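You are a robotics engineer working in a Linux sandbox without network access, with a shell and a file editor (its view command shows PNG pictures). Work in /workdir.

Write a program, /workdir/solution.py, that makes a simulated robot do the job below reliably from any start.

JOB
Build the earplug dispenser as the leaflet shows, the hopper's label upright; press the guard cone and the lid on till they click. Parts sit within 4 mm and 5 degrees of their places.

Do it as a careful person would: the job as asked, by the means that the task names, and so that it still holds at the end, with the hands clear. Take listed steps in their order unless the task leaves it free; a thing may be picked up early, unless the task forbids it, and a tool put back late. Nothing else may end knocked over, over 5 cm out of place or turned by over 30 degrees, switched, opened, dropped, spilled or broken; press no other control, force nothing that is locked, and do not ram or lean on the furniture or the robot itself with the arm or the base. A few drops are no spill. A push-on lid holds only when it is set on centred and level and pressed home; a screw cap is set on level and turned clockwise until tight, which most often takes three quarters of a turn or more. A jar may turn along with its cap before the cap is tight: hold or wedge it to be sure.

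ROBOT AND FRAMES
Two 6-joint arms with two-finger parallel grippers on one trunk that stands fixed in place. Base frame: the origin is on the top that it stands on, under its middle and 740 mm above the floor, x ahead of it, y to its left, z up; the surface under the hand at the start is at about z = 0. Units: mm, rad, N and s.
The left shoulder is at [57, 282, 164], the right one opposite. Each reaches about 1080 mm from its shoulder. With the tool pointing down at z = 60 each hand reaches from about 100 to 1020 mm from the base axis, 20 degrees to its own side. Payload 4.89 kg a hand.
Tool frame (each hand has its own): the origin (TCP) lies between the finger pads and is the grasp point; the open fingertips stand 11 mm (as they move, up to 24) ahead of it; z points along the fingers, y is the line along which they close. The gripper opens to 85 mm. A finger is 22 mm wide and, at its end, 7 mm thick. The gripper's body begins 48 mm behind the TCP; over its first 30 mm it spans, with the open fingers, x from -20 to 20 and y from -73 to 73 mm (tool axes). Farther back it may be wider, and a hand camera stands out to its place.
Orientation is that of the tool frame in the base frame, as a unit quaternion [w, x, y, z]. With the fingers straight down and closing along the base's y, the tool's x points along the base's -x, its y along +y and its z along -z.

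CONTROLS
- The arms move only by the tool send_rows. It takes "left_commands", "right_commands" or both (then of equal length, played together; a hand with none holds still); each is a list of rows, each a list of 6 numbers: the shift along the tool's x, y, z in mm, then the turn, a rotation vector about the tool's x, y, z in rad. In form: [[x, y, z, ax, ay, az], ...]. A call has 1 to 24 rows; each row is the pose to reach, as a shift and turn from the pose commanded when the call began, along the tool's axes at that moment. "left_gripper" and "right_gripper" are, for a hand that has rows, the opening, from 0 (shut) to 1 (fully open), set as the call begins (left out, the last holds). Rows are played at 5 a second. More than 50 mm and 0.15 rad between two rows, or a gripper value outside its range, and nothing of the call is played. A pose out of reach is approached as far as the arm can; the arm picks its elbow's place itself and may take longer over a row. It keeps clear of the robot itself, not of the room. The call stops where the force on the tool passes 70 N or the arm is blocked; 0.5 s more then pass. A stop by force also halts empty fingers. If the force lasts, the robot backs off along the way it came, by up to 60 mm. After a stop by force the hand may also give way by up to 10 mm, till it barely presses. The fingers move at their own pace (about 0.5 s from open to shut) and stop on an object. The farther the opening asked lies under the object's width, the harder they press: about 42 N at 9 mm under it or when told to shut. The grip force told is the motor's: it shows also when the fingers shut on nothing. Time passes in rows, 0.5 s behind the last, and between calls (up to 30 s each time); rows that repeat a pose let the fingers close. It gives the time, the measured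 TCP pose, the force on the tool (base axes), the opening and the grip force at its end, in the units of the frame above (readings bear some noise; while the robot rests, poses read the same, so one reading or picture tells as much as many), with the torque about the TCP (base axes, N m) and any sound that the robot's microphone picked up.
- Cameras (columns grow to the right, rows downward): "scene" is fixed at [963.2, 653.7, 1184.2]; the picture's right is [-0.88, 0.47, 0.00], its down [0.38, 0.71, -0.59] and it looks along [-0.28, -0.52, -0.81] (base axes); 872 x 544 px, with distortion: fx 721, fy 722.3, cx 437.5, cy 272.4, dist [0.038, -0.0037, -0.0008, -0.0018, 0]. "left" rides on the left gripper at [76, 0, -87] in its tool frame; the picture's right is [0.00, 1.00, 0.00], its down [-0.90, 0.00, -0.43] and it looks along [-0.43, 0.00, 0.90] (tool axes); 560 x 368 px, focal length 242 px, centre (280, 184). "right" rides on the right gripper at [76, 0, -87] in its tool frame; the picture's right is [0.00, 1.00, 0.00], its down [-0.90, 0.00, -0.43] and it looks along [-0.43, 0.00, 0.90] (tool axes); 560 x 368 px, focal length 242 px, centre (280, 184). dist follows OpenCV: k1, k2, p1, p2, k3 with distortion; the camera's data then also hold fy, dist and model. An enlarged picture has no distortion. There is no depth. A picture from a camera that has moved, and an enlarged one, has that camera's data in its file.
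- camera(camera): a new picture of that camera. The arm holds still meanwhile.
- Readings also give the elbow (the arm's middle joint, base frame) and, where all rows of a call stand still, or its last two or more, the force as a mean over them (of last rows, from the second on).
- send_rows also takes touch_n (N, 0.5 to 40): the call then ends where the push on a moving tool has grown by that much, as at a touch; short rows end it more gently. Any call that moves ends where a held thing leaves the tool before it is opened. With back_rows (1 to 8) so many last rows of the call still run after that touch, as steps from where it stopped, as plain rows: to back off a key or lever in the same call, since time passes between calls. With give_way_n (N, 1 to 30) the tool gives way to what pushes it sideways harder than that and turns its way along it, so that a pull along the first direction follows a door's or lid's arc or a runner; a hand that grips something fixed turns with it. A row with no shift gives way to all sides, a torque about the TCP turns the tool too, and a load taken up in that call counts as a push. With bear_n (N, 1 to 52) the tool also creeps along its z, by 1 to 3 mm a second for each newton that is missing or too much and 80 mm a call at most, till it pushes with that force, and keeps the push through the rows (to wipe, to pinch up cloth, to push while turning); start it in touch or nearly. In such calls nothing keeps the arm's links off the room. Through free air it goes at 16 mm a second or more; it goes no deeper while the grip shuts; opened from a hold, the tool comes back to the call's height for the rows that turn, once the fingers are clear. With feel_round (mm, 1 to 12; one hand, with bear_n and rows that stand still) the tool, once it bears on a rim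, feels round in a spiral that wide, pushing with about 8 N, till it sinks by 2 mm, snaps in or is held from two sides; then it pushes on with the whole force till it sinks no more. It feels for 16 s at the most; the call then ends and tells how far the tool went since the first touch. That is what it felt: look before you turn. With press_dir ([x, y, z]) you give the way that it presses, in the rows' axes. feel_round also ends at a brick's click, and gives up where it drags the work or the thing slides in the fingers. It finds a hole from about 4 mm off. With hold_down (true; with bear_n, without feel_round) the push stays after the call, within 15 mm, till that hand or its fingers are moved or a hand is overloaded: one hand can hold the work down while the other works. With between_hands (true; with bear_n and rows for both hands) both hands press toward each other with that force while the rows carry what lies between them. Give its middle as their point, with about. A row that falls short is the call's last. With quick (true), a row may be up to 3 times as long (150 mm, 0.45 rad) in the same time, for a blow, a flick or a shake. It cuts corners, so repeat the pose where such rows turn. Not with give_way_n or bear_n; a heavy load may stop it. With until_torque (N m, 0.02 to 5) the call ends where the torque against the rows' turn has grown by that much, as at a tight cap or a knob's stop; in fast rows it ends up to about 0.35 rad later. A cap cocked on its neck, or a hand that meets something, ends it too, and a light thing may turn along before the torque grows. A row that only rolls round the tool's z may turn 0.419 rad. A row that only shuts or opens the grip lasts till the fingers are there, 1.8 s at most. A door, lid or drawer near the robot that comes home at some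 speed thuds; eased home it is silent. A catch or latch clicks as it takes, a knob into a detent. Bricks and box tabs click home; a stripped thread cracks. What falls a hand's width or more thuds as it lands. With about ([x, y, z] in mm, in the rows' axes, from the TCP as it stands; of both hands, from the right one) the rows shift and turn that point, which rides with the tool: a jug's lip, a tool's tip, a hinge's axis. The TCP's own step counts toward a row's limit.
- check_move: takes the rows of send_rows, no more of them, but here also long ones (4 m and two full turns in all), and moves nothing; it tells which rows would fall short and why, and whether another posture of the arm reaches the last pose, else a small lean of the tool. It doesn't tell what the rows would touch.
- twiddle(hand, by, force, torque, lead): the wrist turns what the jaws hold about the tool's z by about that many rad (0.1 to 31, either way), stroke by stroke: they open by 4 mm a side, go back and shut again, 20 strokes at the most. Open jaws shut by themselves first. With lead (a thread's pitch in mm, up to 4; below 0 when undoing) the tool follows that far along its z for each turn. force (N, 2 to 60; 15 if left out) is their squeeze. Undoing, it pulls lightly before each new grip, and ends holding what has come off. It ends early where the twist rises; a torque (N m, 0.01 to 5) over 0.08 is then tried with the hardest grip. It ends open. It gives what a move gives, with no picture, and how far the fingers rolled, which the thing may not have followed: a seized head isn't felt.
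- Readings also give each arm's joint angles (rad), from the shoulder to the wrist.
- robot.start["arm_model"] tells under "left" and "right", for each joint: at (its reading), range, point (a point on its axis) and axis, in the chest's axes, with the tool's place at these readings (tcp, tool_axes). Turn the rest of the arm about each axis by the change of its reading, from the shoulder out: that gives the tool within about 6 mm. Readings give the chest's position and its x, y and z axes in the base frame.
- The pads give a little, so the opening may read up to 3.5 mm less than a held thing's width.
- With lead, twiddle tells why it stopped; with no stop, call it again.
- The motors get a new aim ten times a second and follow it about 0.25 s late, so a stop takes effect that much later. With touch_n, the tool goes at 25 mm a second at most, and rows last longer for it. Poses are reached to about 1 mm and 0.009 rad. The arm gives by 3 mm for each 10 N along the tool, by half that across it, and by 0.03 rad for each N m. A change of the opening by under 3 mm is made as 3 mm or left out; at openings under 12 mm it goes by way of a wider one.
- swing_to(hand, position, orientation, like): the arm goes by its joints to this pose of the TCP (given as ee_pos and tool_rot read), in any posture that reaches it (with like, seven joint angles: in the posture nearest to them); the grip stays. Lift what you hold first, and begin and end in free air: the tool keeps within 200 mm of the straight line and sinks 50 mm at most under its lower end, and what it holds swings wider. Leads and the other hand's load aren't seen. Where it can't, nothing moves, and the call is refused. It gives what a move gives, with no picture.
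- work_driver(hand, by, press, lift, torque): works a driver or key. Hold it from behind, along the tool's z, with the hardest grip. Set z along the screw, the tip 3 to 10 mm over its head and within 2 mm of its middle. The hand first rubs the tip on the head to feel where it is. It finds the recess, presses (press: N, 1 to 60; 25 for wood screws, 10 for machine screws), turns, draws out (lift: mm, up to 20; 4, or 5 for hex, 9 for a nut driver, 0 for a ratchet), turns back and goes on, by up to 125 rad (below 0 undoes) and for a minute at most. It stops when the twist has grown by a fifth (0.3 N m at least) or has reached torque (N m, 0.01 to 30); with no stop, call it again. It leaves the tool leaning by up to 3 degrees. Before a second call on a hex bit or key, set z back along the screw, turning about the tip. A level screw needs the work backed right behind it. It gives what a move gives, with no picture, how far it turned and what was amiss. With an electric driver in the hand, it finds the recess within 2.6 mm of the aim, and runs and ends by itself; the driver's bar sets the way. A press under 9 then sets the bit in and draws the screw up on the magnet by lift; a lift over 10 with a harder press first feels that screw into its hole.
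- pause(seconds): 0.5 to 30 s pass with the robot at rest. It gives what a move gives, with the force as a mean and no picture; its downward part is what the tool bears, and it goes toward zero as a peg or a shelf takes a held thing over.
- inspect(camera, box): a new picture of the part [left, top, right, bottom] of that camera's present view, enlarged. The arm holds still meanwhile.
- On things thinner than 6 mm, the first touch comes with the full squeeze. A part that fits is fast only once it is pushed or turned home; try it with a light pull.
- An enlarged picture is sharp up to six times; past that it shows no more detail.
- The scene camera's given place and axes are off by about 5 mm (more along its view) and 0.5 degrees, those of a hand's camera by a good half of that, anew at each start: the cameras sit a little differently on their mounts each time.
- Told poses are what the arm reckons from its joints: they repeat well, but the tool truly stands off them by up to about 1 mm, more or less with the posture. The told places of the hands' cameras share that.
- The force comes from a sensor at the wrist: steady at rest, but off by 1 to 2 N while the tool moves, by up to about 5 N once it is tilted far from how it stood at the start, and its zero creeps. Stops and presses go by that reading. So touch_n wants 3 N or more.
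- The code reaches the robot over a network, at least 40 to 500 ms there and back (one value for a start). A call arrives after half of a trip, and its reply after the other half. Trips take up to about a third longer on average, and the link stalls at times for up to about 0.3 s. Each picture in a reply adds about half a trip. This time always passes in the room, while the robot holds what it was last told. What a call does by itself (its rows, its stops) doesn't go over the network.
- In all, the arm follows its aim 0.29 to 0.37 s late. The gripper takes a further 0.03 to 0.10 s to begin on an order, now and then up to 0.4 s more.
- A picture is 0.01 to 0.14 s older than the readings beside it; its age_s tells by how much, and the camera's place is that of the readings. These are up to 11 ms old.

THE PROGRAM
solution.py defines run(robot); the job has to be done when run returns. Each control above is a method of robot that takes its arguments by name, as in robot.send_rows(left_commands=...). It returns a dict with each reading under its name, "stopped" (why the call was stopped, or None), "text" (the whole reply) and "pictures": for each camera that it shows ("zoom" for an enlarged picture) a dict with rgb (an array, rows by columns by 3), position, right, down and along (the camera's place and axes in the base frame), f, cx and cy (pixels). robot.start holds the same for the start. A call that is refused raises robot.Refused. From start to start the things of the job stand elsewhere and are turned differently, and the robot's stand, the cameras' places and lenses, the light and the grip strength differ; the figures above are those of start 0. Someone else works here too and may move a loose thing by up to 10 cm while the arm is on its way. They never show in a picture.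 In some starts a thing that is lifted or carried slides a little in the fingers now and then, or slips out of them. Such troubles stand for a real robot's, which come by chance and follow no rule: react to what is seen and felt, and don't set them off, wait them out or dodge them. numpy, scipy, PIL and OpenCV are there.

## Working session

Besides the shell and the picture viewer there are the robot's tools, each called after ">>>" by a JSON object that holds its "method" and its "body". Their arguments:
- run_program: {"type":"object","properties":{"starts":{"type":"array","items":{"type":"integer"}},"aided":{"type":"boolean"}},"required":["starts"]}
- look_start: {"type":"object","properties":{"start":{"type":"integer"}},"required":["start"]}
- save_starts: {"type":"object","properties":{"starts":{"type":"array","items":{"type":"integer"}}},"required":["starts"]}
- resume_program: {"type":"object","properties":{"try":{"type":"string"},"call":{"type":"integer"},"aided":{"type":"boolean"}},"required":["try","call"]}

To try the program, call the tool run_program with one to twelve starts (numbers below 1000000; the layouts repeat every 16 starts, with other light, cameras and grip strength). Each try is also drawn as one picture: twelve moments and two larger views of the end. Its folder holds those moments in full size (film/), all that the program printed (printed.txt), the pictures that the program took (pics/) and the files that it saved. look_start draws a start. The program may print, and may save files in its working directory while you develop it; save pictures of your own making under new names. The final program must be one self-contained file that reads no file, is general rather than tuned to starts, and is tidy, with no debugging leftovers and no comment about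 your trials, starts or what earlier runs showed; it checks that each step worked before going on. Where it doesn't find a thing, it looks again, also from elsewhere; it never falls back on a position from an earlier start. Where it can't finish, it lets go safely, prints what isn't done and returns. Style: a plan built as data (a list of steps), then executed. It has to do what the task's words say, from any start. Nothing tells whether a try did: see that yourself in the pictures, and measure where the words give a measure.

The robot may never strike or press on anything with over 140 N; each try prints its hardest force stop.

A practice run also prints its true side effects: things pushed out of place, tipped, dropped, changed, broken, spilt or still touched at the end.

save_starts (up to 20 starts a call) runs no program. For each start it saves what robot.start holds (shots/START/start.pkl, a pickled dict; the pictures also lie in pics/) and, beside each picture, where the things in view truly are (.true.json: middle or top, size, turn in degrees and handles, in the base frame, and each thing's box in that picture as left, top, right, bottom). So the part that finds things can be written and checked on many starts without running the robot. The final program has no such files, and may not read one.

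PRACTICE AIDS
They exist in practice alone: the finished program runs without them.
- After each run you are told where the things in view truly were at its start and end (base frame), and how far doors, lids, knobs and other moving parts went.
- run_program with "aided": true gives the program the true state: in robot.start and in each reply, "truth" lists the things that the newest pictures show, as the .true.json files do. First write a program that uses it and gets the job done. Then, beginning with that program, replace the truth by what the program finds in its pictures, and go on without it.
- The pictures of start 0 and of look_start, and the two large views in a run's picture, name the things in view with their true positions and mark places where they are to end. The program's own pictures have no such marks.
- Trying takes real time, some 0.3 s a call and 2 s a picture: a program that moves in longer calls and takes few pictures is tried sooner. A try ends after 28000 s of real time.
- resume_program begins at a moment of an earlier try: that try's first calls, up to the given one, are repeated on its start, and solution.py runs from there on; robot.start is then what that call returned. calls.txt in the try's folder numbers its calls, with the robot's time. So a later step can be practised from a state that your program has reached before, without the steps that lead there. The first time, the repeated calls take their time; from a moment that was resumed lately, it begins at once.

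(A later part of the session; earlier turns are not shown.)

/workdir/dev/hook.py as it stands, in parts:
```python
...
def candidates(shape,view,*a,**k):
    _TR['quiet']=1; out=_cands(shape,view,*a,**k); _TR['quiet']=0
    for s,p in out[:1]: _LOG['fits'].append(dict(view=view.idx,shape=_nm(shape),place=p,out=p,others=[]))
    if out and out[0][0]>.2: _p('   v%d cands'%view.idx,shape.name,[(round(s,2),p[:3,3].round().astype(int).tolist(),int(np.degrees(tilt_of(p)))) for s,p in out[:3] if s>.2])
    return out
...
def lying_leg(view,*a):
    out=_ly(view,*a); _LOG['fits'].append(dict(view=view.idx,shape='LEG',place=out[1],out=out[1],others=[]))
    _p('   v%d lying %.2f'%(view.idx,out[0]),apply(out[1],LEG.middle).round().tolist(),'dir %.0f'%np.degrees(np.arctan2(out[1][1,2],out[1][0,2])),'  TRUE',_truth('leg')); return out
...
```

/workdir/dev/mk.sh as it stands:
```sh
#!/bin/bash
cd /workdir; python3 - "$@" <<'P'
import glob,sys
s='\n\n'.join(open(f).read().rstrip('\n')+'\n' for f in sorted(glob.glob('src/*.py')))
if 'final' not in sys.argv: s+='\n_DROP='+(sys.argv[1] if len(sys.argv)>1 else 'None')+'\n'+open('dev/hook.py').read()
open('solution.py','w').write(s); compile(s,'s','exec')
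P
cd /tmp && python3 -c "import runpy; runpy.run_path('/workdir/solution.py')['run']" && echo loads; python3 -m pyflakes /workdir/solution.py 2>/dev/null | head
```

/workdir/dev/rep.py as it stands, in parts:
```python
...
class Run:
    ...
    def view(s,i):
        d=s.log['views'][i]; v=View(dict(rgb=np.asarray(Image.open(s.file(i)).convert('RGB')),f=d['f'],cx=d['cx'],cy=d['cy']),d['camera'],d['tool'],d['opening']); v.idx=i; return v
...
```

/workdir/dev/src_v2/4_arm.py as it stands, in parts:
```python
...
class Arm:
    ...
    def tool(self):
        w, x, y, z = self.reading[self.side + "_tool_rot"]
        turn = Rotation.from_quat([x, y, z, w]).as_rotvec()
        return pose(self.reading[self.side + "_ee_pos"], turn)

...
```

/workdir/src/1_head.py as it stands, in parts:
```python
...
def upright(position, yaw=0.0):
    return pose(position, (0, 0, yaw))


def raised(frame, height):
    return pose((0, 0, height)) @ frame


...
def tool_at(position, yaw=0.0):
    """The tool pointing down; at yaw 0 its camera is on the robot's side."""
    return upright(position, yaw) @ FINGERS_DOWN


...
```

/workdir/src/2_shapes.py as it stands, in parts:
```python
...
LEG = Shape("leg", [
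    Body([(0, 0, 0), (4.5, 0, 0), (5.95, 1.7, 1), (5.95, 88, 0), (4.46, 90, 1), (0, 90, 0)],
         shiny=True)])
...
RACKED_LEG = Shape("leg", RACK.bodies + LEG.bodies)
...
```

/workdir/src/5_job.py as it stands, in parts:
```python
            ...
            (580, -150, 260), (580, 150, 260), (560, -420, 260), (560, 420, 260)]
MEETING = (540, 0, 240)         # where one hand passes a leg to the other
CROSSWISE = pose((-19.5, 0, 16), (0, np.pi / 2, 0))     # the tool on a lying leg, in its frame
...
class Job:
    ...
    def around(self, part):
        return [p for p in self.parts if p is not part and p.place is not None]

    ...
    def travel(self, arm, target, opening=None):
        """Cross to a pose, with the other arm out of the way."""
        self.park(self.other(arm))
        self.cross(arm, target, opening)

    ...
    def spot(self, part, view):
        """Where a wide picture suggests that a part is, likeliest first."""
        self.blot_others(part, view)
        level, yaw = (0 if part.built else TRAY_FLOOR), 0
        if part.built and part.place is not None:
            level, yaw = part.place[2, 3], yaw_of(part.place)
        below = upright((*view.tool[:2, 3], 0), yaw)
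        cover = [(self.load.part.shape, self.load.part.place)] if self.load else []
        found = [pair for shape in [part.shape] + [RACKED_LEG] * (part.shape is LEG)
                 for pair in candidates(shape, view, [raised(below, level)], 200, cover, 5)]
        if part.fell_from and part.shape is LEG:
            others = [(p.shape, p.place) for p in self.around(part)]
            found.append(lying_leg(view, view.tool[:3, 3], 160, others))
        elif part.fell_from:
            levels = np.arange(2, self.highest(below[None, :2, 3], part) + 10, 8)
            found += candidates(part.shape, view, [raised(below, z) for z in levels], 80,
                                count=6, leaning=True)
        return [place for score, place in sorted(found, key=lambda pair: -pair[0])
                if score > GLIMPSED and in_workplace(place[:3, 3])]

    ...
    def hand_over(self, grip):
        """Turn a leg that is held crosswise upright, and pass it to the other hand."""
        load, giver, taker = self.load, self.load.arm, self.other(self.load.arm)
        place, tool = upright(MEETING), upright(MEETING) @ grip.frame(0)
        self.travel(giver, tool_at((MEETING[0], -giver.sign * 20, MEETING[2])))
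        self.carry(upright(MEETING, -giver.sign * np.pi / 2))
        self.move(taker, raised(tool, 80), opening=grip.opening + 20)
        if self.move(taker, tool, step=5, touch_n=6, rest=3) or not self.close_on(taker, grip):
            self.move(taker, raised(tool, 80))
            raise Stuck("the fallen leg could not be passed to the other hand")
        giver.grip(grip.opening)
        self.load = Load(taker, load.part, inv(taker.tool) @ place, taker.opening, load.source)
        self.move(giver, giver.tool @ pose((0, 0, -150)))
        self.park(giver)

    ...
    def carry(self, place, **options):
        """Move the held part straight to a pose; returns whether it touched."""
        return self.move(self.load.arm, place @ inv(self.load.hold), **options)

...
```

```bash
cd /workdir && cat src/3_vision.py; cat dev/hook.py dev/legs.sh dev/sum.sh dev/drops.sh dev/rep.py
```

```text
# ----------------------------------------------------------------------------------- vision

@dataclass
class Outline:
    points: np.ndarray      # in the base frame
    pixels: np.ndarray
    normals: np.ndarray     # in the picture
    whole: int              # how many points there would be with nothing in the way


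class View:
    """A picture without distortion, with the pose of its camera and the edges that it shows."""

    def __init__(self, picture, camera, tool, opening):
        self.rgb = np.asarray(picture["rgb"], np.float32)
        self.focal = picture["f"]
        self.centre = np.array([picture["cx"], picture["cy"]]) - 0.5
        self.camera, self.tool = camera, tool
        self.size = np.array(self.rgb.shape[1::-1])
        self.gripper = (gripper_blocks(opening), tool)
        self.smooth = cv2.GaussianBlur(self.rgb, (0, 0), 1.0)
        gx, gy = (cv2.Sobel(self.smooth, -1, *order) / 8 for order in ((1, 0), (0, 1)))
        doubled = np.dstack([(gx * gx - gy * gy).sum(axis=2), 2 * (gx * gy).sum(axis=2)])
        power = norm(doubled, axis=2)
        self.grain = max(0.25, float(np.sqrt(np.percentile(power, 40))))
        angle = np.arctan2(doubled[..., 1], doubled[..., 0]) / 2
        across = np.dstack([np.cos(angle), np.sin(angle)])
        pixels = np.dstack(np.meshgrid(*map(np.arange, self.size))).astype(np.float32)
        crest = power >= np.maximum(*(cv2.remap(power, pixels + way, None, cv2.INTER_LINEAR)
                                      for way in (across, -across)))
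        # The edges' crests, as doubled angles with a length that levels off at about 1.
        crests = doubled * (crest / (power + (3 * self.grain) ** 2))[..., None]
        self.edge_field = 2.3 * cv2.GaussianBlur(crests, (0, 0), 0.9)

    def project(self, points):
        local = (points - self.camera[:3, 3]) @ self.camera[:3, :3]
        return local[..., :2] / np.maximum(local[..., 2:], 1e-3) * self.focal + self.centre

    def inside(self, pixels, margin=3):
        return ((pixels > margin) & (pixels < self.size - 1 - margin)).all(axis=-1)

    def pixel_size(self, point):
        return max(20.0, (point - self.camera[:3, 3]) @ self.camera[:3, 2]) / self.focal

    def outline(self, shape, place, others=(), gap=5.0):
        """The edges that a shape would show here, with other (shape, pose) pairs in the way."""
        eye = self.camera[:3, 3]
        spacing = gap * self.pixel_size(apply(place, shape.middle))
        edges = [body.edges(apply(inv(place), eye), spacing) for body in shape.bodies]
        points = apply(place, np.vstack([e[0] for e in edges]))
        directions = np.vstack([e[1] for e in edges]) @ place[:3, :3].T
        solids = [(shape.bodies, place), *((s.bodies, p) for s, p in others), self.gripper]
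        counts = []
        for bodies, frame in solids:
            back = inv(frame)
            for body in bodies:
                free = ~body.hides(apply(back, eye), apply(back, points))
                points, directions = points[free], directions[free]
            counts.append(len(points))
        pixels = self.project(points)
        along = self.project(points + 0.1 * directions) - pixels
        along /= norm(along, axis=1)[:, None] + 1e-12
        return Outline(points, pixels, along[:, ::-1] * (1, -1), counts[0])

    def agreement(self, outline, shifts):
        """For each shift of an outline, how well the picture's edges run along it (0 to 1)."""
        if len(outline.points) < 8:
            return np.zeros(len(shifts))
        pixels = self.project(outline.points + shifts[:, None]).clip(-9, 9999).astype(np.float32)
        seen = cv2.remap(self.edge_field, pixels, None, cv2.INTER_LINEAR)
        nx, ny = outline.normals.T
        fewest = max(0.6 * len(outline.points), 0.4 * outline.whole)
        return ((seen * np.c_[nx * nx - ny * ny, 2 * nx * ny]).sum(axis=(1, 2))
                / np.maximum(self.inside(pixels).sum(axis=1), fewest))

    def nearest_edges(self, pixels, normals, reach):
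        """How far along each normal the picture's edge lies, and how clear it is (0 to 1)."""
        steps = np.arange(-reach - 3, reach + 3.1, 0.5)
        across = pixels[:, None] + steps[:, None] * normals[:, None]
        along = normals[:, None, ::-1] * (1, -1)
        profile = np.mean([cv2.remap(self.rgb, (across + k * along).astype(np.float32), None,
                                     cv2.INTER_LINEAR, borderMode=cv2.BORDER_REPLICATE)
                           for k in range(-2, 3)], axis=0)
        slope = 2 * norm(gaussian_filter1d(profile, 1.8, axis=1, order=1), axis=2)
        before, here, after = slope[:, :-2], slope[:, 1:-1], slope[:, 2:]
        bend = np.minimum(before - 2 * here + after, -1e-6)
        offsets = steps[1:-1] + 0.25 * (before - after) / bend
        peaks = (here > before) & (here >= after) & (abs(offsets) < reach)
        clarity = np.where(peaks, here ** 2 / (here ** 2 + (3 * self.grain) ** 2), 0)
        best = (clarity * np.exp(-2 * np.where(peaks, offsets / reach, 0) ** 2)).argmax(axis=1)
        rows = np.arange(len(pixels))
        return np.where(peaks, offsets, 0)[rows, best], clarity[rows, best]

    def pulls(self, shape, place, others, reach):
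        """Edge points, the way (per mm) that moves each along its normal, offsets and weights."""
        outline = self.outline(shape, place, others)
        shown = self.inside(outline.pixels)
        points, pixels = outline.points[shown], outline.pixels[shown]
        normals = outline.normals[shown]
        if not len(points):
            return points, points, np.empty(0), np.empty(0)
        offsets, clarity = self.nearest_edges(pixels, normals, reach)
        depth = (points - self.camera[:3, 3]) @ self.camera[:3, 2]
        ways = np.c_[normals * self.focal, -((pixels - self.centre) * normals).sum(axis=1)]
        weights = clarity ** 2 / (1 + (offsets / (0.3 * reach)) ** 2)
        return points, ways / depth[:, None] @ self.camera[:3, :3].T, offsets, weights

    def blot(self, shape, place, others=()):
        """Let a known shape's edges count for no other."""
        width = 1 + int(round(0.8 / self.pixel_size(place[:3, 3])))
        for x, y in self.outline(shape, place, others, gap=1.5).pixels.clip(-99, 9999).round():
            cv2.circle(self.edge_field, (int(x), int(y)), width, 0, -1)

    def score(self, shape, place, others=()):
        return float(self.agreement(self.outline(shape, place, others), np.zeros((1, 3)))[0])


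def leverage(points, ways, frame):
    """How the offsets change with a small shift and turn of the frame that carries the points."""
    local, ways = apply(inv(frame), points), ways @ frame[:3, :3]
    return np.c_[ways, np.cross(local, ways)]


def twist(frame):
    return np.r_[frame[:3, 3], rotvec(frame)]


REACHES = (5, 4, 3, 3, 2, 2, 2)
EDGE_NOISE = 1.5            # pixels, with an allowance for neighbours that err alike
STANDING = (20, 20, 0.25, 0.002, 0.002, 0.2)
LEANING = (20, 20, 3.0, 0.06, 0.06, 0.2)
IN_HAND = (1.0, 1.0, 3.0, 0.02, 0.08, 0.1)


def fit(shape, place, view, freedom, others=(), expected=None, pivot=None):
    """Refine a pose on the edges; freedom is how far it may plausibly be from the expected."""
    pivot = pose(shape.middle) if pivot is None else pivot
    frame = place @ pivot
    home = frame if expected is None else expected @ pivot
    stiffness = np.diag(1 / np.square(freedom))
    for reach in REACHES:
        points, ways, offsets, weights = view.pulls(shape, frame @ inv(pivot), others, reach)
        lever = leverage(points, ways, frame)
        weighted = lever.T * weights / EDGE_NOISE ** 2
        step = np.linalg.solve(weighted @ lever + stiffness,
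                               weighted @ offsets + stiffness @ twist(inv(frame) @ home))
        frame = frame @ pose(step[:3], step[3:])
    return frame @ inv(pivot)


def best_shifts(shape, place, view, shifts, others=(), count=1):
    """The shifted poses that agree best with the picture and lie apart, with their scores."""
    scores = view.agreement(view.outline(shape, place, others, gap=7.0), shifts)
    spread = 3 * view.pixel_size(apply(place, shape.middle))
    found = []
    for _ in range(count):
        best = scores.argmax()
        found.append((scores[best], pose(shifts[best]) @ place))
        scores = np.where(norm(shifts - shifts[best], axis=1) > spread, scores, -1)
    return found


def best_of(found):
    return max(found, key=lambda pair: pair[0])


def best_turn(shape, place, view, others=()):
    """The pose, turned about its axis, that agrees best with the picture."""
    if not shape.fold:
        return place
    period = 2 * np.pi / shape.fold
    turns = [place @ upright((0, 0, 0), yaw) for yaw in np.arange(-period / 2, period / 2, 0.03)]
    return max(turns, key=lambda turned: view.score(shape, turned, others))


def track(shape, expected, view, freedom, others=(), reach=5.0, rises=(0,)):
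    """The score and pose of a shape that is within reach of where it is expected."""
    shifts = grid(reach, max(reach / 25, view.pixel_size(apply(expected, shape.middle))))
    fits = [fit(shape, expected, view, freedom, others)]
    count = 2 if len(rises) == 1 else 1
    for level in (raised(expected, rise) for rise in rises):
        for _, start in best_shifts(shape, level, view, shifts, others, count):
            fits.append(fit(shape, start, view, freedom, others, level))
    score, place = best_of((view.score(shape, place, others), place) for place in fits)
    turned = best_turn(shape, place, view, others)
    if view.score(shape, turned, others) > score:
        place = fit(shape, turned, view, freedom, others)
    return view.score(shape, place, others), place


def track_held(shape, hold, view):
    """The score and pose of a part in the fingers, where it may have slid or swung."""
    tool = view.tool
    slides = np.array([(x, 0, z) for x in np.arange(-7, 7.1, 0.35) for z in np.arange(-6, 26, 0.7)])
    shifts = apply(tool_at((0, 0, 0), tool_yaw(tool)), slides)
    peaks = [best_shifts(shape, tool @ pose(turn=(0, swing, 0)) @ hold, view, shifts)[0]
             for swing in np.arange(-0.3, 0.31, 0.025)]
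    peaks.sort(key=lambda peak: -peak[0])
    fits = [fit(shape, start, view, IN_HAND, expected=tool @ hold, pivot=inv(hold))
            for start in (tool @ hold, *(place for _, place in peaks[:3]))]
    return best_of((view.score(shape, place) + 0.03 * (place is fits[0]), place) for place in fits)


def best_lean(shape, place, view, others=()):
    """The leaning pose near this one that agrees best with the picture."""
    middle, steepest = apply(place, shape.middle), min(0.62, 20 / shape.height)
    step, ray = max(1.0, 1.2 * view.pixel_size(middle)), middle - view.camera[:3, 3]
    peaks = []
    for turn in grid(steepest, steepest / 5.1):
        if norm(turn) <= steepest:
            across = grid(3 + norm(turn) * shape.height / 2, step)
            shifts = np.vstack([across + share * ray for share in (-0.03, 0, 0.03)])
            leaning = place @ pose(shape.middle, turn) @ pose(-shape.middle)
            peaks += best_shifts(shape, leaning, view, shifts, others)
    return best_of(peaks)[1]


def candidates(shape, view, starts, reach, others=(), count=4, leaning=False):
    """The likeliest poses within a horizontal reach of some others, with their scores."""
    core, tile, peaks = shape.core(), 20.0, []
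    for place in (pose(shift) @ start for start in starts for shift in grid(reach, 2 * tile)):
        middle = apply(place, shape.middle)
        if view.inside(view.project(middle), -20):
            step = max(0.8, 1.1 * view.pixel_size(middle))
            peaks += best_shifts(core, place, view, grid(tile + step / 2, step), others)
    found, tried = [], []
    for _, place in sorted(peaks, key=lambda peak: -peak[0]):
        middle = apply(place, shape.middle)
        pixel, spread = view.project(middle), (8 if leaning else 20) / view.pixel_size(middle)
        if len(found) < count and all(norm(pixel - other) > spread for other in tried):
            tried.append(pixel)
            place = best_lean(core, place, view, others) if leaning else place
            found.append(track(shape, best_turn(shape, place, view, others), view,
                               LEANING if leaning else STANDING, others))
    return sorted(found, key=lambda peak: -peak[0])


# Middles and half sizes, along and across a lying leg, of patches on it and round it.
ON_LEG = [(x, 0, 15, 5.5) for x in (-29, 0, 29)]
OFF_LEG = [(0, -12, 45, 3), (0, 12, 45, 3), (-55, 0, 6, 5.5), (55, 0, 6, 5.5)]


def lying_leg(view, centre, reach, others):
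    """The score and pose of the bar that looks most like a leg on its side.

    What the leg mirrors confuses its edges, so it is told by its contrast with the ground.
    """
    def square(values):
        return values.reshape(int(np.sqrt(len(values))), -1, *values.shape[1:])

    points, eye = grid(reach + 62, 2.0) + (*centre[:2], 15), view.camera[:3, 3]
    pixels = view.project(points).astype(np.float32)
    plan = cv2.remap(view.rgb, square(pixels), None, cv2.INTER_LINEAR,
                     borderMode=cv2.BORDER_REPLICATE)
    ground = cv2.medianBlur(plan.astype(np.uint8), 19)
    contrast = np.square(norm(plan - ground, axis=2) / (norm(ground, axis=2) + 14))
    free = view.inside(pixels)
    for bodies, frame in (view.gripper, *((shape.bodies, place) for shape, place in others)):
        for body in bodies:
            free &= ~body.hides(apply(inv(frame), eye), apply(inv(frame), points))
    marks = contrast / (contrast + 0.06) * cv2.erode(square(free).astype(float), np.ones((5, 5)))
    marks = cv2.morphologyEx(marks, cv2.MORPH_CLOSE, np.ones((3, 3))).astype(np.float32)
    allowed, found = in_workplace(points), []
    for yaw in np.arange(0, np.pi, 0.06):
        along, across, _ = map(square, apply(upright((0, 0, 0), -yaw), grid(62, 2.0)).T)
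        patches = [(abs(along - x) < length) & (abs(across - y) < width)
                   for x, y, length, width in ON_LEG + OFF_LEG]
        means = [cv2.filter2D(marks, -1, patch / patch.sum()).ravel() for patch in patches]
        scores = allowed * (np.min(means[:3], axis=0) - np.max(means[3:], axis=0))
        middle = upright((*points[scores.argmax(), :2], LEG.radius), yaw)
        found.append((scores.max(), middle @ pose(turn=(0, np.pi / 2, 0)) @ pose(-LEG.middle)))
    return best_of(found)


def calibrate(mount, views, foot):
    """The camera's true mount on the tool and the foot's pose, from several views of the foot.

    The unknowns are the foot's pose, the mount's, and a small error in each of the arm's places.
    """
    freedom = np.r_[20, 20, 0.5, 0.002, 0.002, 0.2, [3.0] * 3, [0.006] * 3, [0.3] * 3 * len(views)]
    stiffness = np.diag(1 / freedom ** 2)
    found = np.zeros(len(freedom))
    feet = [seen for _, seen in views]
    for reach in (2, *REACHES[1:]):
        matrix, vector = stiffness.copy(), -stiffness @ found
        for k, (view, _) in enumerate(views):
            slot = slice(12 + 3 * k, 15 + 3 * k)
            before = view.camera
            view.camera = pose(found[slot]) @ view.tool @ mount @ pose(found[6:9], found[9:12])
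            place = foot @ pose(found[:3], found[3:6])
            seen = view.camera @ inv(before) @ feet[k] if feet[k] is not None else place
            points, ways, offsets, weights = view.pulls(FOOT, seen, (), reach)
            offsets = offsets + ((points - apply(place @ inv(seen), points)) * ways).sum(axis=1)
            lever = np.zeros((len(points), len(found)))
            lever[:, :6] = leverage(points, ways, place)
            lever[:, 6:12] = -leverage(points, ways, view.camera)
            lever[:, slot] = -ways
            matrix += lever.T * weights @ lever / EDGE_NOISE ** 2
            vector += lever.T * weights @ offsets / EDGE_NOISE ** 2
        found += np.linalg.solve(matrix, vector)
        feet = [None] * len(views)
    return mount @ pose(found[6:9], found[9:12]), foot @ pose(found[:3], found[3:6])




# ---- development hook (not part of the final program)
import pickle as _pk, time as _time, traceback as _tb
_LOG={'views':[],'fits':[]}
_TR={'clock':0}
_vinit=View.__init__
def _vi(self,picture,camera,tool,opening):
    _vinit(self,picture,camera,tool,opening); self.idx=len(_LOG['views']); _TR['view']=self.idx
    _LOG['views'].append(dict(f=picture['f'],cx=picture['cx'],cy=picture['cy'],camera=camera,tool=tool,opening=opening,sum=int(np.asarray(picture['rgb']).astype(np.int64).sum()),truth=_TR.get('t'),call=_TR.get('n')))
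View.__init__=_vi
def _nm(s): return next((k for k,v in globals().items() if v is s and k.isupper()),None) or s.name
def _show(T): return '%s t%s y%.1f'%(np.round(T[:3,3],1).tolist(),np.round(np.degrees(T[:2,2]),1).tolist(),np.degrees(yaw_of(T)))
def _truth(name):
    key=name.split()[-1]
    return ' | '.join('%s t%s y%s'%([int(v) for v in x['centre']],x['tilt'],int(x['yaw'])) for x in _TR.get('t') or [] if x['name'].split()[-1]==key)
_OUT=open('trace.txt','w')
_print=print
def _p(*a): _print('%5.0f #%d'%(_TR['clock'],_TR.get('n',0)),*a,file=_OUT,flush=True)
def print(*a): _p('PRINT',*a); _print(*a)
_track=track; _held=track_held; _cands=candidates; _cal=calibrate
def track(shape,expected,view,*a,**k):
    out=_track(shape,expected,view,*a,**k); others=a[1] if len(a)>1 else k.get('others',())
    if not _TR.get('quiet'):
        _LOG['fits'].append(dict(view=view.idx,shape=_nm(shape),place=expected,out=out[1],others=[(_nm(s),p) for s,p in others]))
        _p('   v%d'%view.idx,shape.name,'%.2f'%out[0],_show(out[1]),'moved %.1f'%norm(out[1][:3,3]-expected[:3,3]),'   TRUE',_truth(shape.name))
    return out
def track_held(shape,hold,view,*a,**k):
    out=_held(shape,hold,view,*a,**k)
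    _LOG['fits'].append(dict(view=view.idx,shape=_nm(shape),place=view.tool@hold,out=out[1],others=[],hold=hold))
    ch=twist(inv(view.tool)@out[1]@inv(hold))
    _p('   v%d held'%view.idx,shape.name,'%.2f'%out[0],_show(out[1]),'change',ch[:3].round(1).tolist(),np.degrees(ch[3:]).round(1).tolist(),'   TRUE',_truth(shape.name))
    return out
def candidates(shape,view,*a,**k):
    _TR['quiet']=1; out=_cands(shape,view,*a,**k); _TR['quiet']=0
    for s,p in out[:1]: _LOG['fits'].append(dict(view=view.idx,shape=_nm(shape),place=p,out=p,others=[]))
    if out and out[0][0]>.2: _p('   v%d cands'%view.idx,shape.name,[(round(s,2),p[:3,3].round().astype(int).tolist(),int(np.degrees(tilt_of(p)))) for s,p in out[:3] if s>.2])
    return out
_ly=lying_leg
def lying_leg(view,*a):
    out=_ly(view,*a); _LOG['fits'].append(dict(view=view.idx,shape='LEG',place=out[1],out=out[1],others=[]))
    _p('   v%d lying %.2f'%(view.idx,out[0]),apply(out[1],LEG.middle).round().tolist(),'dir %.0f'%np.degrees(np.arctan2(out[1][1,2],out[1][0,2])),'  TRUE',_truth('leg')); return out
def calibrate(mount,views,foot):
    m,f=_cal(mount,views,foot); _p('   mount',twist(inv(mount)@m).round(4).tolist(),_show(f),[round(v.score(FOOT,f),2) for v,_ in views]); return m,f
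def _wrap(name):
    f=getattr(Job,name)
    def g(self,*a,**k):
        _TR['job']=self
        if name=='carry_out': _p('==',a[0].shape.name)
        out=f(self,*a,**k)
        if name=='is_home': _p('   is_home',out,_show(inv(a[1])@self.load.part.place))
        if name=='line_up' and _DROP and _DROP.get('miss') and _TR.setdefault('missed',[]).count(self.load.part)<_DROP['miss'][0] and self.load.part.shape.name in _DROP['miss'][2]:
            _TR['missed'].append(self.load.part); ang=_TR['rng'].uniform(0,6.28); out=pose(_DROP['miss'][1]*np.array([np.cos(ang),np.sin(ang),0]))@out
            self.carry(raised(out,a[0].depth+6)); _p('      ! forced miss',self.load.part.shape.name)
        return out
    setattr(Job,name,g)
for _n in ('carry_out','is_home','line_up'): _wrap(_n)
_blot=Job.blot_others
def _b(*a):
    _TR['quiet']=1; _blot(*a); _TR['quiet']=0
Job.blot_others=_b
class _Spy:
    def __init__(s,r): s._r=r; s.start=r.start; s.Refused=r.Refused
    def __getattr__(s,n):
        f=getattr(s._r,n)
        def g(**k):
            j=_TR.get('job'); rep=None
            if _DROP and n=='send_rows' and j and j.load and j.load.part.shape.name in _DROP['shapes'] and j.load.part not in _TR.setdefault('dropped',[]) and len(_TR['dropped'])<_DROP['most']:
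                if _TR.get('dl') is not j.load: _TR['dl']=j.load; _TR['dk']=int(_TR['rng'].choice(_DROP['calls']))
                _TR['dk']-=1
                key=j.load.arm.side+'_commands'
                if _TR['dk']==0 and key in k:
                    _TR['dropped'].append(j.load.part); rows=k[key]; cut=int(_TR['rng'].integers(1,len(rows)+1)); gk=j.load.arm.side+'_gripper'
                    r1=f(**{**k,key:rows[:cut]}); r2=f(**{key:[[0]*6]*4,gk:min(1,(j.load.width+5)/85)}); rep=f(**{key:[[0]*6]*4,gk:0}); _TR['n']+=2; rep['text']+=r1['text']+r2['text']
                    _p('      ! forced drop at',np.round(rep[j.load.arm.side+'_ee_pos']).tolist(),'row',cut,'of',len(rows))
                    _TR['t']=rep.get('truth') or _TR['t']; _p('      ! now',j.load.part.shape.name,_truth(j.load.part.shape.name))
            rep=rep or f(**k); _TR['n']=_TR.get('n',0)+1
            if rep.get('truth'): _TR['t']=rep['truth']
            _TR['clock']=rep.get('clock',_TR['clock'])
            for l in rep['text'].split('\n'):
                if any(w in l for w in ('leant','sound','heard','left the','blocked','slip','felt','feel')) or (l.startswith('stopped') and 'as much as was asked' not in l): _p('      !',n,l[:220])
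            j=_TR.get('job')
            if j and j.load and rep.get('truth') and n=='send_rows':
                side=j.load.arm.side; w,x,y,z=rep[side+'_tool_rot']; T=pose(rep[side+'_ee_pos'],Rotation.from_quat([x,y,z,w]).as_rotvec())
                c=[t for t in rep['truth'] if t['name'].split()[-1]==j.load.part.shape.name.split()[-1]]
                if c:
                    t=min(c,key=lambda t:norm(np.array(t['centre'])-T[:3,3])); h=apply(inv(T),t['centre'])
                    old=_TR.get('h')
                    if old and old[0] is j.load.part and (norm(h-old[1])>1.6 or abs(t['tilt']-old[2])>2): _p('      ~ true in-hand change',(h-old[1]).round(1).tolist(),'tilt',t['tilt'],'open',rep[side+'_opening'],'at',t['centre']); old=None
                    if not old or old[0] is not j.load.part: _TR['h']=(j.load.part,h,t['tilt'])
            elif j and not j.load: _TR['h']=None
            return rep
        return g
_run=run
def run(robot):
    _TR['t']=robot.start.get('truth'); _TR['rng']=np.random.default_rng(int(np.asarray(robot.start['pictures']['left']['rgb']).astype(np.int64).sum()))
    try: _run(_Spy(robot))
    except Exception: print(_tb.format_exc())
    finally: _p('end, cpu %.0f'%_time.process_time()); _pk.dump(_LOG,open('log.pkl','wb'))

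def _scatter(self):
    """dev: drop every leg somewhere on its way and take pictures"""
    self.survey(); self.calibrate(self.right); self.left.mount=self.left.mount
    self.carry_out(PLAN[0],self.parts[1])
    for step,part in zip(PLAN[1:4],self.parts[2:5]):
        try:
            self.pick_up(step,part); self.insert(step,self.foot); self.let_go(); part.built=True
        except Mishap as m:
            x,y=part.place[:2,3]
            self.travel(self.right,tool_at((max(x,420),y,240)),85); v=self.right.look(); _p('   scatter view',v.idx,_truth('leg'))
    for p in LOOKOUTS[:2]:
        self.travel(self.right,tool_at(p),85); v=self.right.look(); _p('   scatter view',v.idx,_truth('leg'))
_build=Job.build
Job.build=lambda self: (_scatter if _DROP and _DROP.get('scatter') else _build)(self)
if _DROP and _DROP.get('steps'): PLAN[:]=PLAN[:_DROP['steps']]
#!/bin/bash
# trace after the first forced drop, compact; $1 run_start, $2 lines
sed -n '/forced drop/,$p' /workdir/runs/$1/trace.txt | grep -v "cands\|slipped out" | sed -E 's/\| ?\[[0-9]+, -?[0-9]+, (49|59)\] t0 y-?[0-9]+//g; s/TRUE \[[0-9]+, -?[0-9]+, (49|59)\] t0 y-?[0-9]+/TRUE/; s/ +/ /g; s/, /,/g; s/; the commanded.*//' | cut -c1-${3:-150} | head -${2:-40}
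#!/bin/bash
# summary of the traces of a run
for d in /workdir/runs/$1_start*; do echo "## $(basename $d)"; grep -E "PRINT|~ true|!|end, cpu|Traceback" $d/trace.txt | grep -v "heard: snap" | grep -v "is built" | cut -c1-170; 
awk '/ v[0-9]+ / && !/cands/ {for(i=5;i<=8;i++) if ($i ~ /^-?0\.[0-9][0-9]$/) { if ($i<0.42) print "LOW " substr($0,1,150); break}}' $d/trace.txt; done
#!/bin/bash
for d in /workdir/runs/$1_start*; do echo "## $(basename $d)"; grep -E "PRINT|! |end, cpu|Traceback" $d/trace.txt | grep -v "heard: snap\|slipped out" | cut -c1-${2:-130}; done
import glob, pickle, json, sys, os
import numpy as np, cv2
from PIL import Image
exec(''.join(open(f).read() for f in sorted(glob.glob('/workdir/src/[1-4]*.py'))))
np.set_printoptions(suppress=True,linewidth=200,precision=3)
class Run:
    def __init__(s,n):
        s.dir=glob.glob('/workdir/runs/%03d_start%s'%(int(str(n).split(':')[0]),(str(n)+':*').split(':')[1]))[0]; s.log=pickle.load(open(s.dir+'/log.pkl','rb')); s.fits=s.log['fits']; s.files=None
    def file(s,i):
        if s.files is None: s.files={int(np.asarray(Image.open(f).convert('RGB')).astype(np.int64).sum()):f for f in glob.glob(s.dir+'/pics/*.png')}
        return s.files[s.log['views'][i]['sum']]
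    def view(s,i):
        d=s.log['views'][i]; v=View(dict(rgb=np.asarray(Image.open(s.file(i)).convert('RGB')),f=d['f'],cx=d['cx'],cy=d['cy']),d['camera'],d['tool'],d['opening']); v.idx=i; return v
    def others(s,f): return [(globals()[n],p) for n,p in f['others']]
def overlay(v,items,k=1.5,text=''):
    im=(255*(v.rgb/255.)**.6).astype('u1'); im=cv2.resize(im,None,fx=k,fy=k,interpolation=cv2.INTER_CUBIC)
    for shape,place,others in items:
        o=v.outline(shape,place,others); px,nr=o.pixels,o.normals; ok=v.inside(px); px,nr=px[ok],nr[ok]
        if not len(px): continue
        off,cl=v.nearest_edges(px,nr,2)
        for p,o,c in zip((px+.5)*k-.5,off,cl): cv2.circle(im,(int(p[0]*8),int(p[1]*8)),9,(0,255,0) if c>.4 and abs(o)<.8 else (255,0,0),-1,cv2.LINE_AA,3)
    cv2.putText(im,text,(4,14),0,.5,(255,255,0),1)
    return im
def sheet(ims,out='/workdir/view/a.png',cols=2):
    h=max(i.shape[0] for i in ims); w=max(i.shape[1] for i in ims)
    ims=[cv2.copyMakeBorder(i,0,h-i.shape[0],0,w-i.shape[1],0) for i in ims]
    while len(ims)%cols: ims.append(np.zeros_like(ims[0]))
    Image.fromarray(np.vstack([np.hstack(ims[i:i+cols]) for i in range(0,len(ims),cols)])).save(out)
def show(T): return '%s tilt %s yaw %.1f'%(np.round(T[:3,3],2).tolist(),np.round(np.degrees(T[:2,2]),2).tolist(),np.degrees(yaw_of(T)))
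if __name__=='__main__':
    r=Run(sys.argv[1]); ims=[]
    for i in map(int,sys.argv[2:]):
        v=r.view(i); last={}
        for f in r.fits:
            if f['view']==i: last[f['shape']]=f
        ims.append(overlay(v,[(globals()[f['shape']],f['out'],r.others(f)) for f in last.values()],1.5 if len(sys.argv)<7 else 1.0,str(i)))
    sheet(ims,cols=2 if len(ims)<5 else 3)
```

View /workdir/start0/pics/000_scene.png

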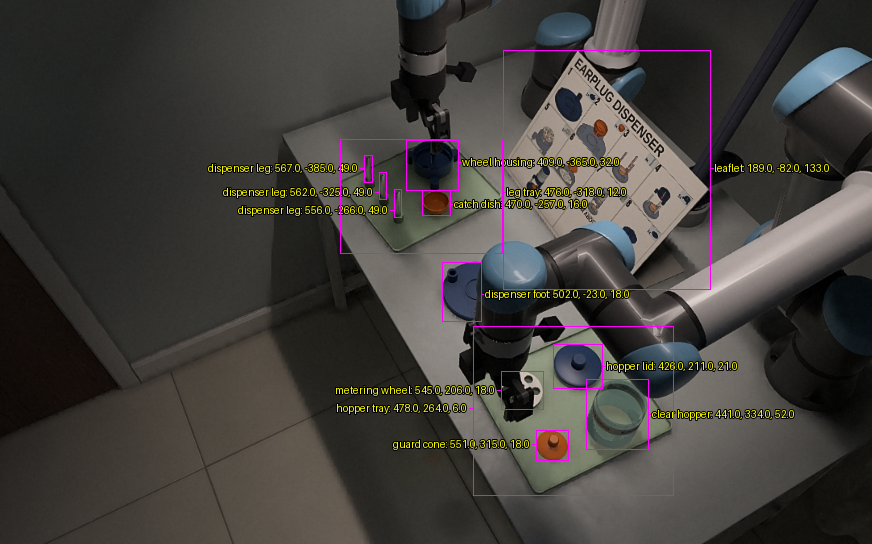

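```bash
cd /workdir && ls runs | tail -30 && dev/legs.sh 026_start20 40 && cat dev/leaf.py | head -60
```

```text
022_start90
022_start91
022_start92
022_start93
022_start94
022_start95
022_start96
022_start97
022_start98
022_start99
023_start1
023_start15
023_start3
023_start6
024_start16
024_start19
024_start20
024_start21
024_start23
024_start24
024_start25
024_start26
025_start20
025_start23
025_start24
025_start26
026_start20
026_start23
026_start24
026_start26
 128 #55 ! forced drop at [622.0,-115.0,192.0] row 6 of 13
 128 #55 ! now leg [634,-335,49] t0 y106 | [681,-123,6] t90 y82 
 133 #56 ! send_rows heard: thud
 133 #56 ~ true in-hand change [35.6,-108.6,105.3] tilt 0 open 0.0 at [600.0,-220.0,49.0]
 139 #60 v19 leg 0.24 [612.2,-115.1,116.2] t[3.1,-1.5] y6.7 moved 6.6 TRUE | [681,-123,6] t90 y82 
 139 #60 v19 leg 0.10 [618.8,-117.1,4.0] t[-0.0,-0.0] y6.7 moved 4.1 TRUE | [681,-123,6] t90 y82 
 141 #62 v20 lying 0.45 [673.0,-122.0,6.0] dir 172 TRUE | [681,-123,6] t90 y82 
 150 #64 v21 leg 0.07 [580.9,-202.8,60.8] t[0.0,-9.0] y0.0 moved 16.2 TRUE | [681,-123,6] t90 y82 
 150 #64 v21 leg 0.08 [596.0,-197.9,4.0] t[0.0,0.0] y0.0 moved 9.9 TRUE | [681,-123,6] t90 y82 
 153 #66 v22 leg 0.23 [632.2,-339.8,-4.0] t[-0.0,0.0] y0.0 moved 9.7 TRUE | [681,-123,6] t90 y82 
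 153 #66 v22 leg 0.47 [633.5,-335.0,4.0] t[0.0,0.0] y-0.0 moved 0.5 TRUE | [681,-123,6] t90 y82 
 153 #66 v22 leg 0.07 [634.2,-335.8,4.0] t[0.0,0.0] y-0.0 moved 1.1 TRUE | [681,-123,6] t90 y82 
 157 #68 v23 lying 0.60 [680.0,-124.0,6.0] dir 172 TRUE | [681,-123,6] t90 y82 
 166 #70 v24 leg 0.17 [471.7,-176.1,0.1] t[8.0,5.8] y0.0 moved 13.6 TRUE | [681,-123,6] t90 y82 
 166 #70 v24 leg 0.10 [469.6,-172.6,4.0] t[-0.0,0.0] y0.0 moved 10.5 TRUE | [681,-123,6] t90 y82 
 170 #72 v25 leg 0.22 [630.1,-332.7,-4.0] t[0.0,-0.0] y0.0 moved 8.7 TRUE | [681,-123,6] t90 y82 
 170 #72 v25 leg 0.50 [633.7,-334.7,4.0] t[0.0,-0.0] y0.0 moved 1.1 TRUE | [681,-123,6] t90 y82 
 170 #72 v25 leg 0.03 [633.7,-334.8,4.0] t[0.0,0.0] y0.0 moved 0.0 TRUE | [681,-123,6] t90 y82 
 175 #74 v26 lying 0.51 [678.0,-122.0,6.0] dir 168 TRUE | [681,-123,6] t90 y82 
 183 #76 v27 leg 0.17 [597.8,-224.1,-0.0] t[-0.0,-0.0] y0.0 moved 6.3 TRUE | [681,-123,6] t90 y82 
 183 #76 v27 leg 0.49 [599.8,-219.4,4.0] t[0.1,-0.0] y0.0 moved 0.3 TRUE | [681,-123,6] t90 y82 
 183 #76 v27 leg 0.01 [600.1,-219.9,4.0] t[0.1,-0.0] y0.0 moved 0.6 TRUE | [681,-123,6] t90 y82 
 186 #78 v28 leg 0.21 [597.1,-215.4,-0.0] t[0.0,0.0] y-0.0 moved 4.8 TRUE | [681,-123,6] t90 y82 
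 186 #78 v28 leg 0.53 [599.9,-219.5,4.0] t[0.0,-0.0] y-0.0 moved 7.3 TRUE | [681,-123,6] t90 y82 
 186 #78 v28 leg 0.03 [600.7,-218.8,4.0] t[0.0,-0.0] y-0.0 moved 1.0 TRUE | [681,-123,6] t90 y82 
 189 #80 v29 lying 0.28 [502.0,-384.0,6.0] dir 0 TRUE | [681,-123,6] t90 y82 
 198 #82 v30 leg 0.29 [371.1,-229.9,64.7] t[7.1,-10.8] y-0.1 moved 10.3 TRUE | [681,-123,6] t90 y82 
 198 #82 v30 leg 0.20 [376.0,-222.0,4.0] t[-0.0,-0.0] y-0.1 moved 9.1 TRUE | [681,-123,6] t90 y82 
 211 #86 v31 leg 0.07 [373.4,-229.7,64.4] t[7.1,-10.8] y-0.1 moved 2.3 TRUE | [681,-123,6] t90 y82 
 211 #86 v31 leg 0.11 [373.8,-232.0,4.0] t[-0.0,-0.0] y-0.1 moved 3.5 TRUE | [681,-123,6] t90 y82 
 218 #90 v32 leg 0.20 [632.4,-340.0,-4.0] t[-0.0,0.0] y0.0 moved 9.6 TRUE | [681,-123,6] t90 y82 
 218 #90 v32 leg 0.46 [633.8,-335.2,4.0] t[0.0,0.0] y-0.0 moved 0.4 TRUE | [681,-123,6] t90 y82 
 218 #90 v32 leg 0.05 [634.5,-336.0,4.0] t[0.0,0.0] y-0.0 moved 1.0 TRUE | [681,-123,6] t90 y82 
 225 #94 v33 lying 0.22 [594.0,94.0,6.0] dir 10 TRUE | [681,-123,6] t90 y82 
 233 #96 v34 leg 0.19 [557.6,201.3,32.0] t[-9.9,-7.4] y-0.0 moved 14.4 TRUE | [681,-123,6] t90 y82 
 233 #96 v34 leg 0.16 [551.3,194.9,4.0] t[-0.0,-0.0] y-0.0 moved 9.7 TRUE | [681,-123,6] t90 y82 
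 235 #98 v35 leg 0.19 [561.6,196.7,31.4] t[-9.9,-7.4] y-0.0 moved 4.5 TRUE | [681,-123,6] t90 y82 
 235 #98 v35 leg 0.16 [565.8,195.7,4.0] t[0.0,-0.0] y-0.0 moved 3.6 TRUE | [681,-123,6] t90 y82 
 241 #101 v36 lying 0.32 [463.0,-378.0,6.0] dir 158 TRUE | [681,-123,6] t90 y82 
 249 #103 v37 leg 0.17 [629.7,-335.4,5.3] t[-5.1,-4.4] y-0.0 moved 13.4 TRUE | [681,-123,6] t90 y82 
import json,glob,numpy as np,cv2
from PIL import Image
yaw=np.radians(87); u=np.array([np.cos(yaw),np.sin(yaw),0]); fw=np.array([np.sin(yaw),-np.cos(yaw),0])
c=np.array([189,-82,133.]); a=np.arctan2(265,190); v=np.cos(a)*fw-np.sin(a)*np.array([0,0,1.])
k=7; W,H=440*k,340*k
X,Y=np.meshgrid((np.arange(W)-W/2)/k,(np.arange(H)-H/2)/k)
P=(c+X[...,None]*u+Y[...,None]*v).astype('f4'); out=np.zeros((H,W,3),'u1')
for f in sorted(glob.glob('runs/002_start0/pics/0*zoom.json'))[1:]:
    j=json.load(open(f)); im=np.asarray(Image.open(f[:-4]+'png').convert('RGB')); d=P-np.array(j['position'],'f4')
    z=d@np.array(j['along'],'f4'); x=d@np.array(j['right'],'f4')/z*j['f']+j['cx']; y=d@np.array(j['down'],'f4')/z*j['f']+j['cy']
    ok=(x>2)&(y>2)&(x<im.shape[1]-3)&(y<im.shape[0]-3); r=cv2.remap(im,x.astype('f4'),y.astype('f4'),cv2.INTER_CUBIC); out[ok]=r[ok]
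out=(255*(out/255.)**.6).astype('u1')
Image.fromarray(out).save('view/leafr.png'); Image.fromarray(out[300:1800,0:1700]).save('view/a.png')
```

```bash
cd /workdir && python3 - <<'P'
import re
f='src/5_job.py'; s=open(f).read()
old=s[s.index("        found = [pair for shape in [part.shape] + [RACKED_LEG]"):s.index("        elif part.fell_from:\n            levels")]
new='''        found = candidates(part.shape, view, [raised(below, level)], 200, cover, 5)
        if part.shape is LEG and part.fell_from:
            others = [(p.shape, p.place) for p in self.around(part)]
            found.append(lying_leg(view, view.tool[:3, 3], 160, others))
        elif part.shape is LEG:
            found += candidates(RACKED_LEG, view, [raised(below, level)], 200, cover, 5)
'''
s=s.replace(old,new)
s=s.replace("MEETING = (540, 0, 240)         # where","MEETING = (660, 0, 240)         # where")
s=s.replace('''        self.travel(giver, tool_at((MEETING[0], -giver.sign * 20, MEETING[2])))
        self.carry(upright(MEETING, -giver.sign * np.pi / 2))
''','''        self.travel(giver, tool_at(MEETING, -giver.sign * np.pi / 4))
        self.carry(upright(MEETING, -giver.sign * np.pi / 4))
''')
open(f,'w').write(s)
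P
dev/mk.sh "dict(shapes=['leg'],calls=[3],most=1,steps=2)"
```

```text
loads
```

>>> {"method": "run_program", "body": {"starts": [20,23,24,26], "aided": true}}

```text
start 20: the program ran to its end; ended at 173 s after 80 calls; force stops 0; side effects: none; picture: runs/027_start20/film.png
truly, at the start (base frame, mm): dispenser foot middle [604.0, 29.0, 18.0], turned -144.0 degrees; dispenser leg middle [634.0, -335.0, 49.0], turned 106.0 degrees; dispenser leg middle [617.0, -277.0, 49.0], turned 106.0 degrees; dispenser leg middle [600.0, -220.0, 49.0], turned 106.0 degrees; catch dish middle [514.0, -227.0, 16.0], turned 106.0 degrees; wheel housing middle [475.0, -345.0, 32.0], turned 106.0 degrees; metering wheel middle [572.0, 222.0, 18.0], turned 80.0 degrees; clear hopper middle [474.0, 371.0, 52.0], turned 53.0 degrees; guard cone middle [591.0, 330.0, 18.0], turned 80.0 degrees; hopper lid middle [454.0, 242.0, 21.0], turned 80.0 degrees; hopper tray middle [513.0, 289.0, 6.0], turned 80.0 degrees; leg tray middle [531.0, -287.0, 12.0], turned 106.0 degrees; leaflet middle [206.0, 94.0, 133.0], turned 95.0 degrees
truly, at the end (base frame, mm): dispenser foot middle [604.0, 29.0, 18.0], turned -144.0 degrees; dispenser leg middle [627.0, 80.0, 59.0], turned 92.0 degrees; dispenser leg middle [617.0, -277.0, 49.0], turned 106.0 degrees; dispenser leg middle [600.0, -220.0, 49.0], turned 106.0 degrees; catch dish middle [604.0, 28.0, 26.0], turned 111.0 degrees; wheel housing middle [475.0, -345.0, 32.0], turned 106.0 degrees; metering wheel middle [572.0, 222.0, 18.0], turned 80.0 degrees; clear hopper middle [474.0, 371.0, 52.0], turned 53.0 degrees; guard cone middle [591.0, 330.0, 18.0], turned 80.0 degrees; hopper lid middle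 [454.0, 242.0, 21.0], turned 80.0 degrees; leg tray middle [531.0, -287.0, 12.0], turned 106.0 degrees; hopper tray middle [513.0, 289.0, 6.0], turned 80.0 degrees; leaflet middle [206.0, 94.0, 133.0], turned 95.0 degrees
The leg: it slipped out of the fingers.
The dispenser is built.

start 23: the program ran to its end; ended at 209 s after 96 calls; force stops 0; side effects: none; picture: runs/027_start23/film.png
truly, at the start (base frame, mm): dispenser foot middle [523.0, -30.0, 18.0], turned 12.0 degrees; dispenser leg middle [594.0, -377.0, 49.0], turned 79.0 degrees; dispenser leg middle [605.0, -318.0, 49.0], turned 79.0 degrees; dispenser leg middle [617.0, -259.0, 49.0], turned 79.0 degrees; catch dish middle [536.0, -226.0, 16.0], turned 79.0 degrees; wheel housing middle [448.0, -313.0, 32.0], turned 79.0 degrees; metering wheel middle [588.0, 175.0, 18.0], turned 79.0 degrees; clear hopper middle [475.0, 305.0, 52.0], turned 79.0 degrees; guard cone middle [580.0, 284.0, 18.0], turned -14.0 degrees; hopper lid middle [470.0, 196.0, 21.0], turned 79.0 degrees; leg tray middle [525.0, -287.0, 12.0], turned 79.0 degrees; hopper tray middle [529.0, 242.0, 6.0], turned 79.0 degrees
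truly, at the end (base frame, mm): dispenser foot middle [523.0, -30.0, 18.0], turned 12.0 degrees; dispenser leg middle [594.0, -377.0, 49.0], turned 79.0 degrees; dispenser leg middle [511.0, 25.0, 59.0], turned 81.0 degrees; dispenser leg middle [617.0, -259.0, 49.0], turned 79.0 degrees; catch dish middle [523.0, -30.0, 26.0], turned 60.0 degrees; wheel housing middle [448.0, -313.0, 32.0], turned 79.0 degrees; metering wheel middle [588.0, 175.0, 18.0], turned 79.0 degrees; clear hopper middle [475.0, 305.0, 52.0], turned 79.0 degrees; guard cone middle [580.0, 284.0, 18.0], turned -14.0 degrees; hopper lid middle [470.0, 196.0, 21.0], turned 79.0 degrees; leg tray middle [525.0, -287.0, 12.0], turned 79.0 degrees; hopper tray middle [529.0, 242.0, 6.0], turned 79.0 degrees; leaflet middle [222.0, -105.0, 133.0], turned 82.0 degrees
The leg: it slipped out of the fingers.
The dispenser is built.

start 24: the program ran to its end; ended at 197 s after 81 calls; force stops 0; side effects: none; picture: runs/027_start24/film.png
truly, at the start (base frame, mm): dispenser foot middle [545.0, 8.0, 18.0], turned 162.0 degrees; dispenser leg middle [596.0, -345.0, 49.0], turned 76.0 degrees; dispenser leg middle [611.0, -286.0, 49.0], turned 76.0 degrees; dispenser leg middle [625.0, -228.0, 49.0], turned 76.0 degrees; catch dish middle [547.0, -191.0, 16.0], turned 76.0 degrees; wheel housing middle [454.0, -273.0, 32.0], turned 76.0 degrees; metering wheel middle [615.0, 186.0, 18.0], turned 84.0 degrees; clear hopper middle [492.0, 306.0, 52.0], turned 84.0 degrees; guard cone middle [598.0, 299.0, 18.0], turned -95.0 degrees; hopper lid middle [496.0, 197.0, 21.0], turned 84.0 degrees; leg tray middle [532.0, -251.0, 12.0], turned 76.0 degrees; hopper tray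 middle [551.0, 248.0, 6.0], turned 84.0 degrees; leaflet middle [214.0, 47.0, 133.0], turned 97.0 degrees
truly, at the end (base frame, mm): dispenser foot middle [545.0, 8.0, 18.0], turned 162.0 degrees; dispenser leg middle [596.0, -345.0, 49.0], turned 76.0 degrees; dispenser leg middle [508.0, 49.0, 59.0], turned 80.0 degrees; dispenser leg middle [625.0, -228.0, 49.0], turned 76.0 degrees; catch dish middle [545.0, 8.0, 26.0], turned 88.0 degrees; wheel housing middle [454.0, -273.0, 32.0], turned 76.0 degrees; metering wheel middle [615.0, 186.0, 18.0], turned 84.0 degrees; clear hopper middle [492.0, 306.0, 52.0], turned 84.0 degrees; guard cone middle [598.0, 299.0, 18.0], turned -95.0 degrees; hopper lid middle [496.0, 197.0, 21.0], turned 84.0 degrees; leg tray middle [532.0, -251.0, 12.0], turned 76.0 degrees; hopper tray middle [551.0, 248.0, 6.0], turned 84.0 degrees; leaflet middle [214.0, 47.0, 133.0], turned 97.0 degrees
The leg: it slipped out of the fingers.
The dispenser is built.

start 26: the program ran to its end; ended at 184 s after 81 calls; force stops 0; side effects: none; picture: runs/027_start26/film.png
truly, at the start (base frame, mm): dispenser foot middle [595.0, -38.0, 18.0], turned 177.0 degrees; dispenser leg middle [605.0, -375.0, 49.0], turned 94.0 degrees; dispenser leg middle [602.0, -315.0, 49.0], turned 94.0 degrees; dispenser leg middle [598.0, -255.0, 49.0], turned 94.0 degrees; catch dish middle [512.0, -243.0, 16.0], turned 94.0 degrees; wheel housing middle [448.0, -349.0, 32.0], turned 94.0 degrees; metering wheel middle [597.0, 158.0, 18.0], turned 79.0 degrees; clear hopper middle [516.0, 306.0, 52.0], turned -141.0 degrees; guard cone middle [618.0, 266.0, 18.0], turned 79.0 degrees; hopper lid middle [479.0, 180.0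, 21.0], turned 79.0 degrees; leg tray middle [516.0, -305.0, 12.0], turned 94.0 degrees; hopper tray middle [539.0, 225.0, 6.0], turned 79.0 degrees; leaflet middle [224.0, -101.0, 133.0], turned 83.0 degrees
truly, at the end (base frame, mm): dispenser foot middle [595.0, -38.0, 18.0], turned 177.0 degrees; dispenser leg middle [606.0, -374.0, 49.0], turned 94.0 degrees; dispenser leg middle [548.0, -7.0, 59.0], turned 101.0 degrees; dispenser leg middle [599.0, -255.0, 49.0], turned 91.0 degrees; catch dish middle [595.0, -38.0, 26.0], turned 121.0 degrees; wheel housing middle [448.0, -349.0, 32.0], turned 94.0 degrees; metering wheel middle [597.0, 158.0, 18.0], turned 79.0 degrees; clear hopper middle [516.0, 306.0, 52.0], turned -141.0 degrees; guard cone middle [618.0, 266.0, 18.0], turned 79.0 degrees; hopper lid middle [479.0, 180.0, 21.0], turned 79.0 degrees; leg tray middle [516.0, -305.0, 12.0], turned 94.0 degrees; hopper tray middle [539.0, 225.0, 6.0], turned 79.0 degrees; leaflet middle [224.0, -101.0, 133.0], turned 83.0 degrees
The leg: it slipped out of the fingers.
The dispenser is built.
```

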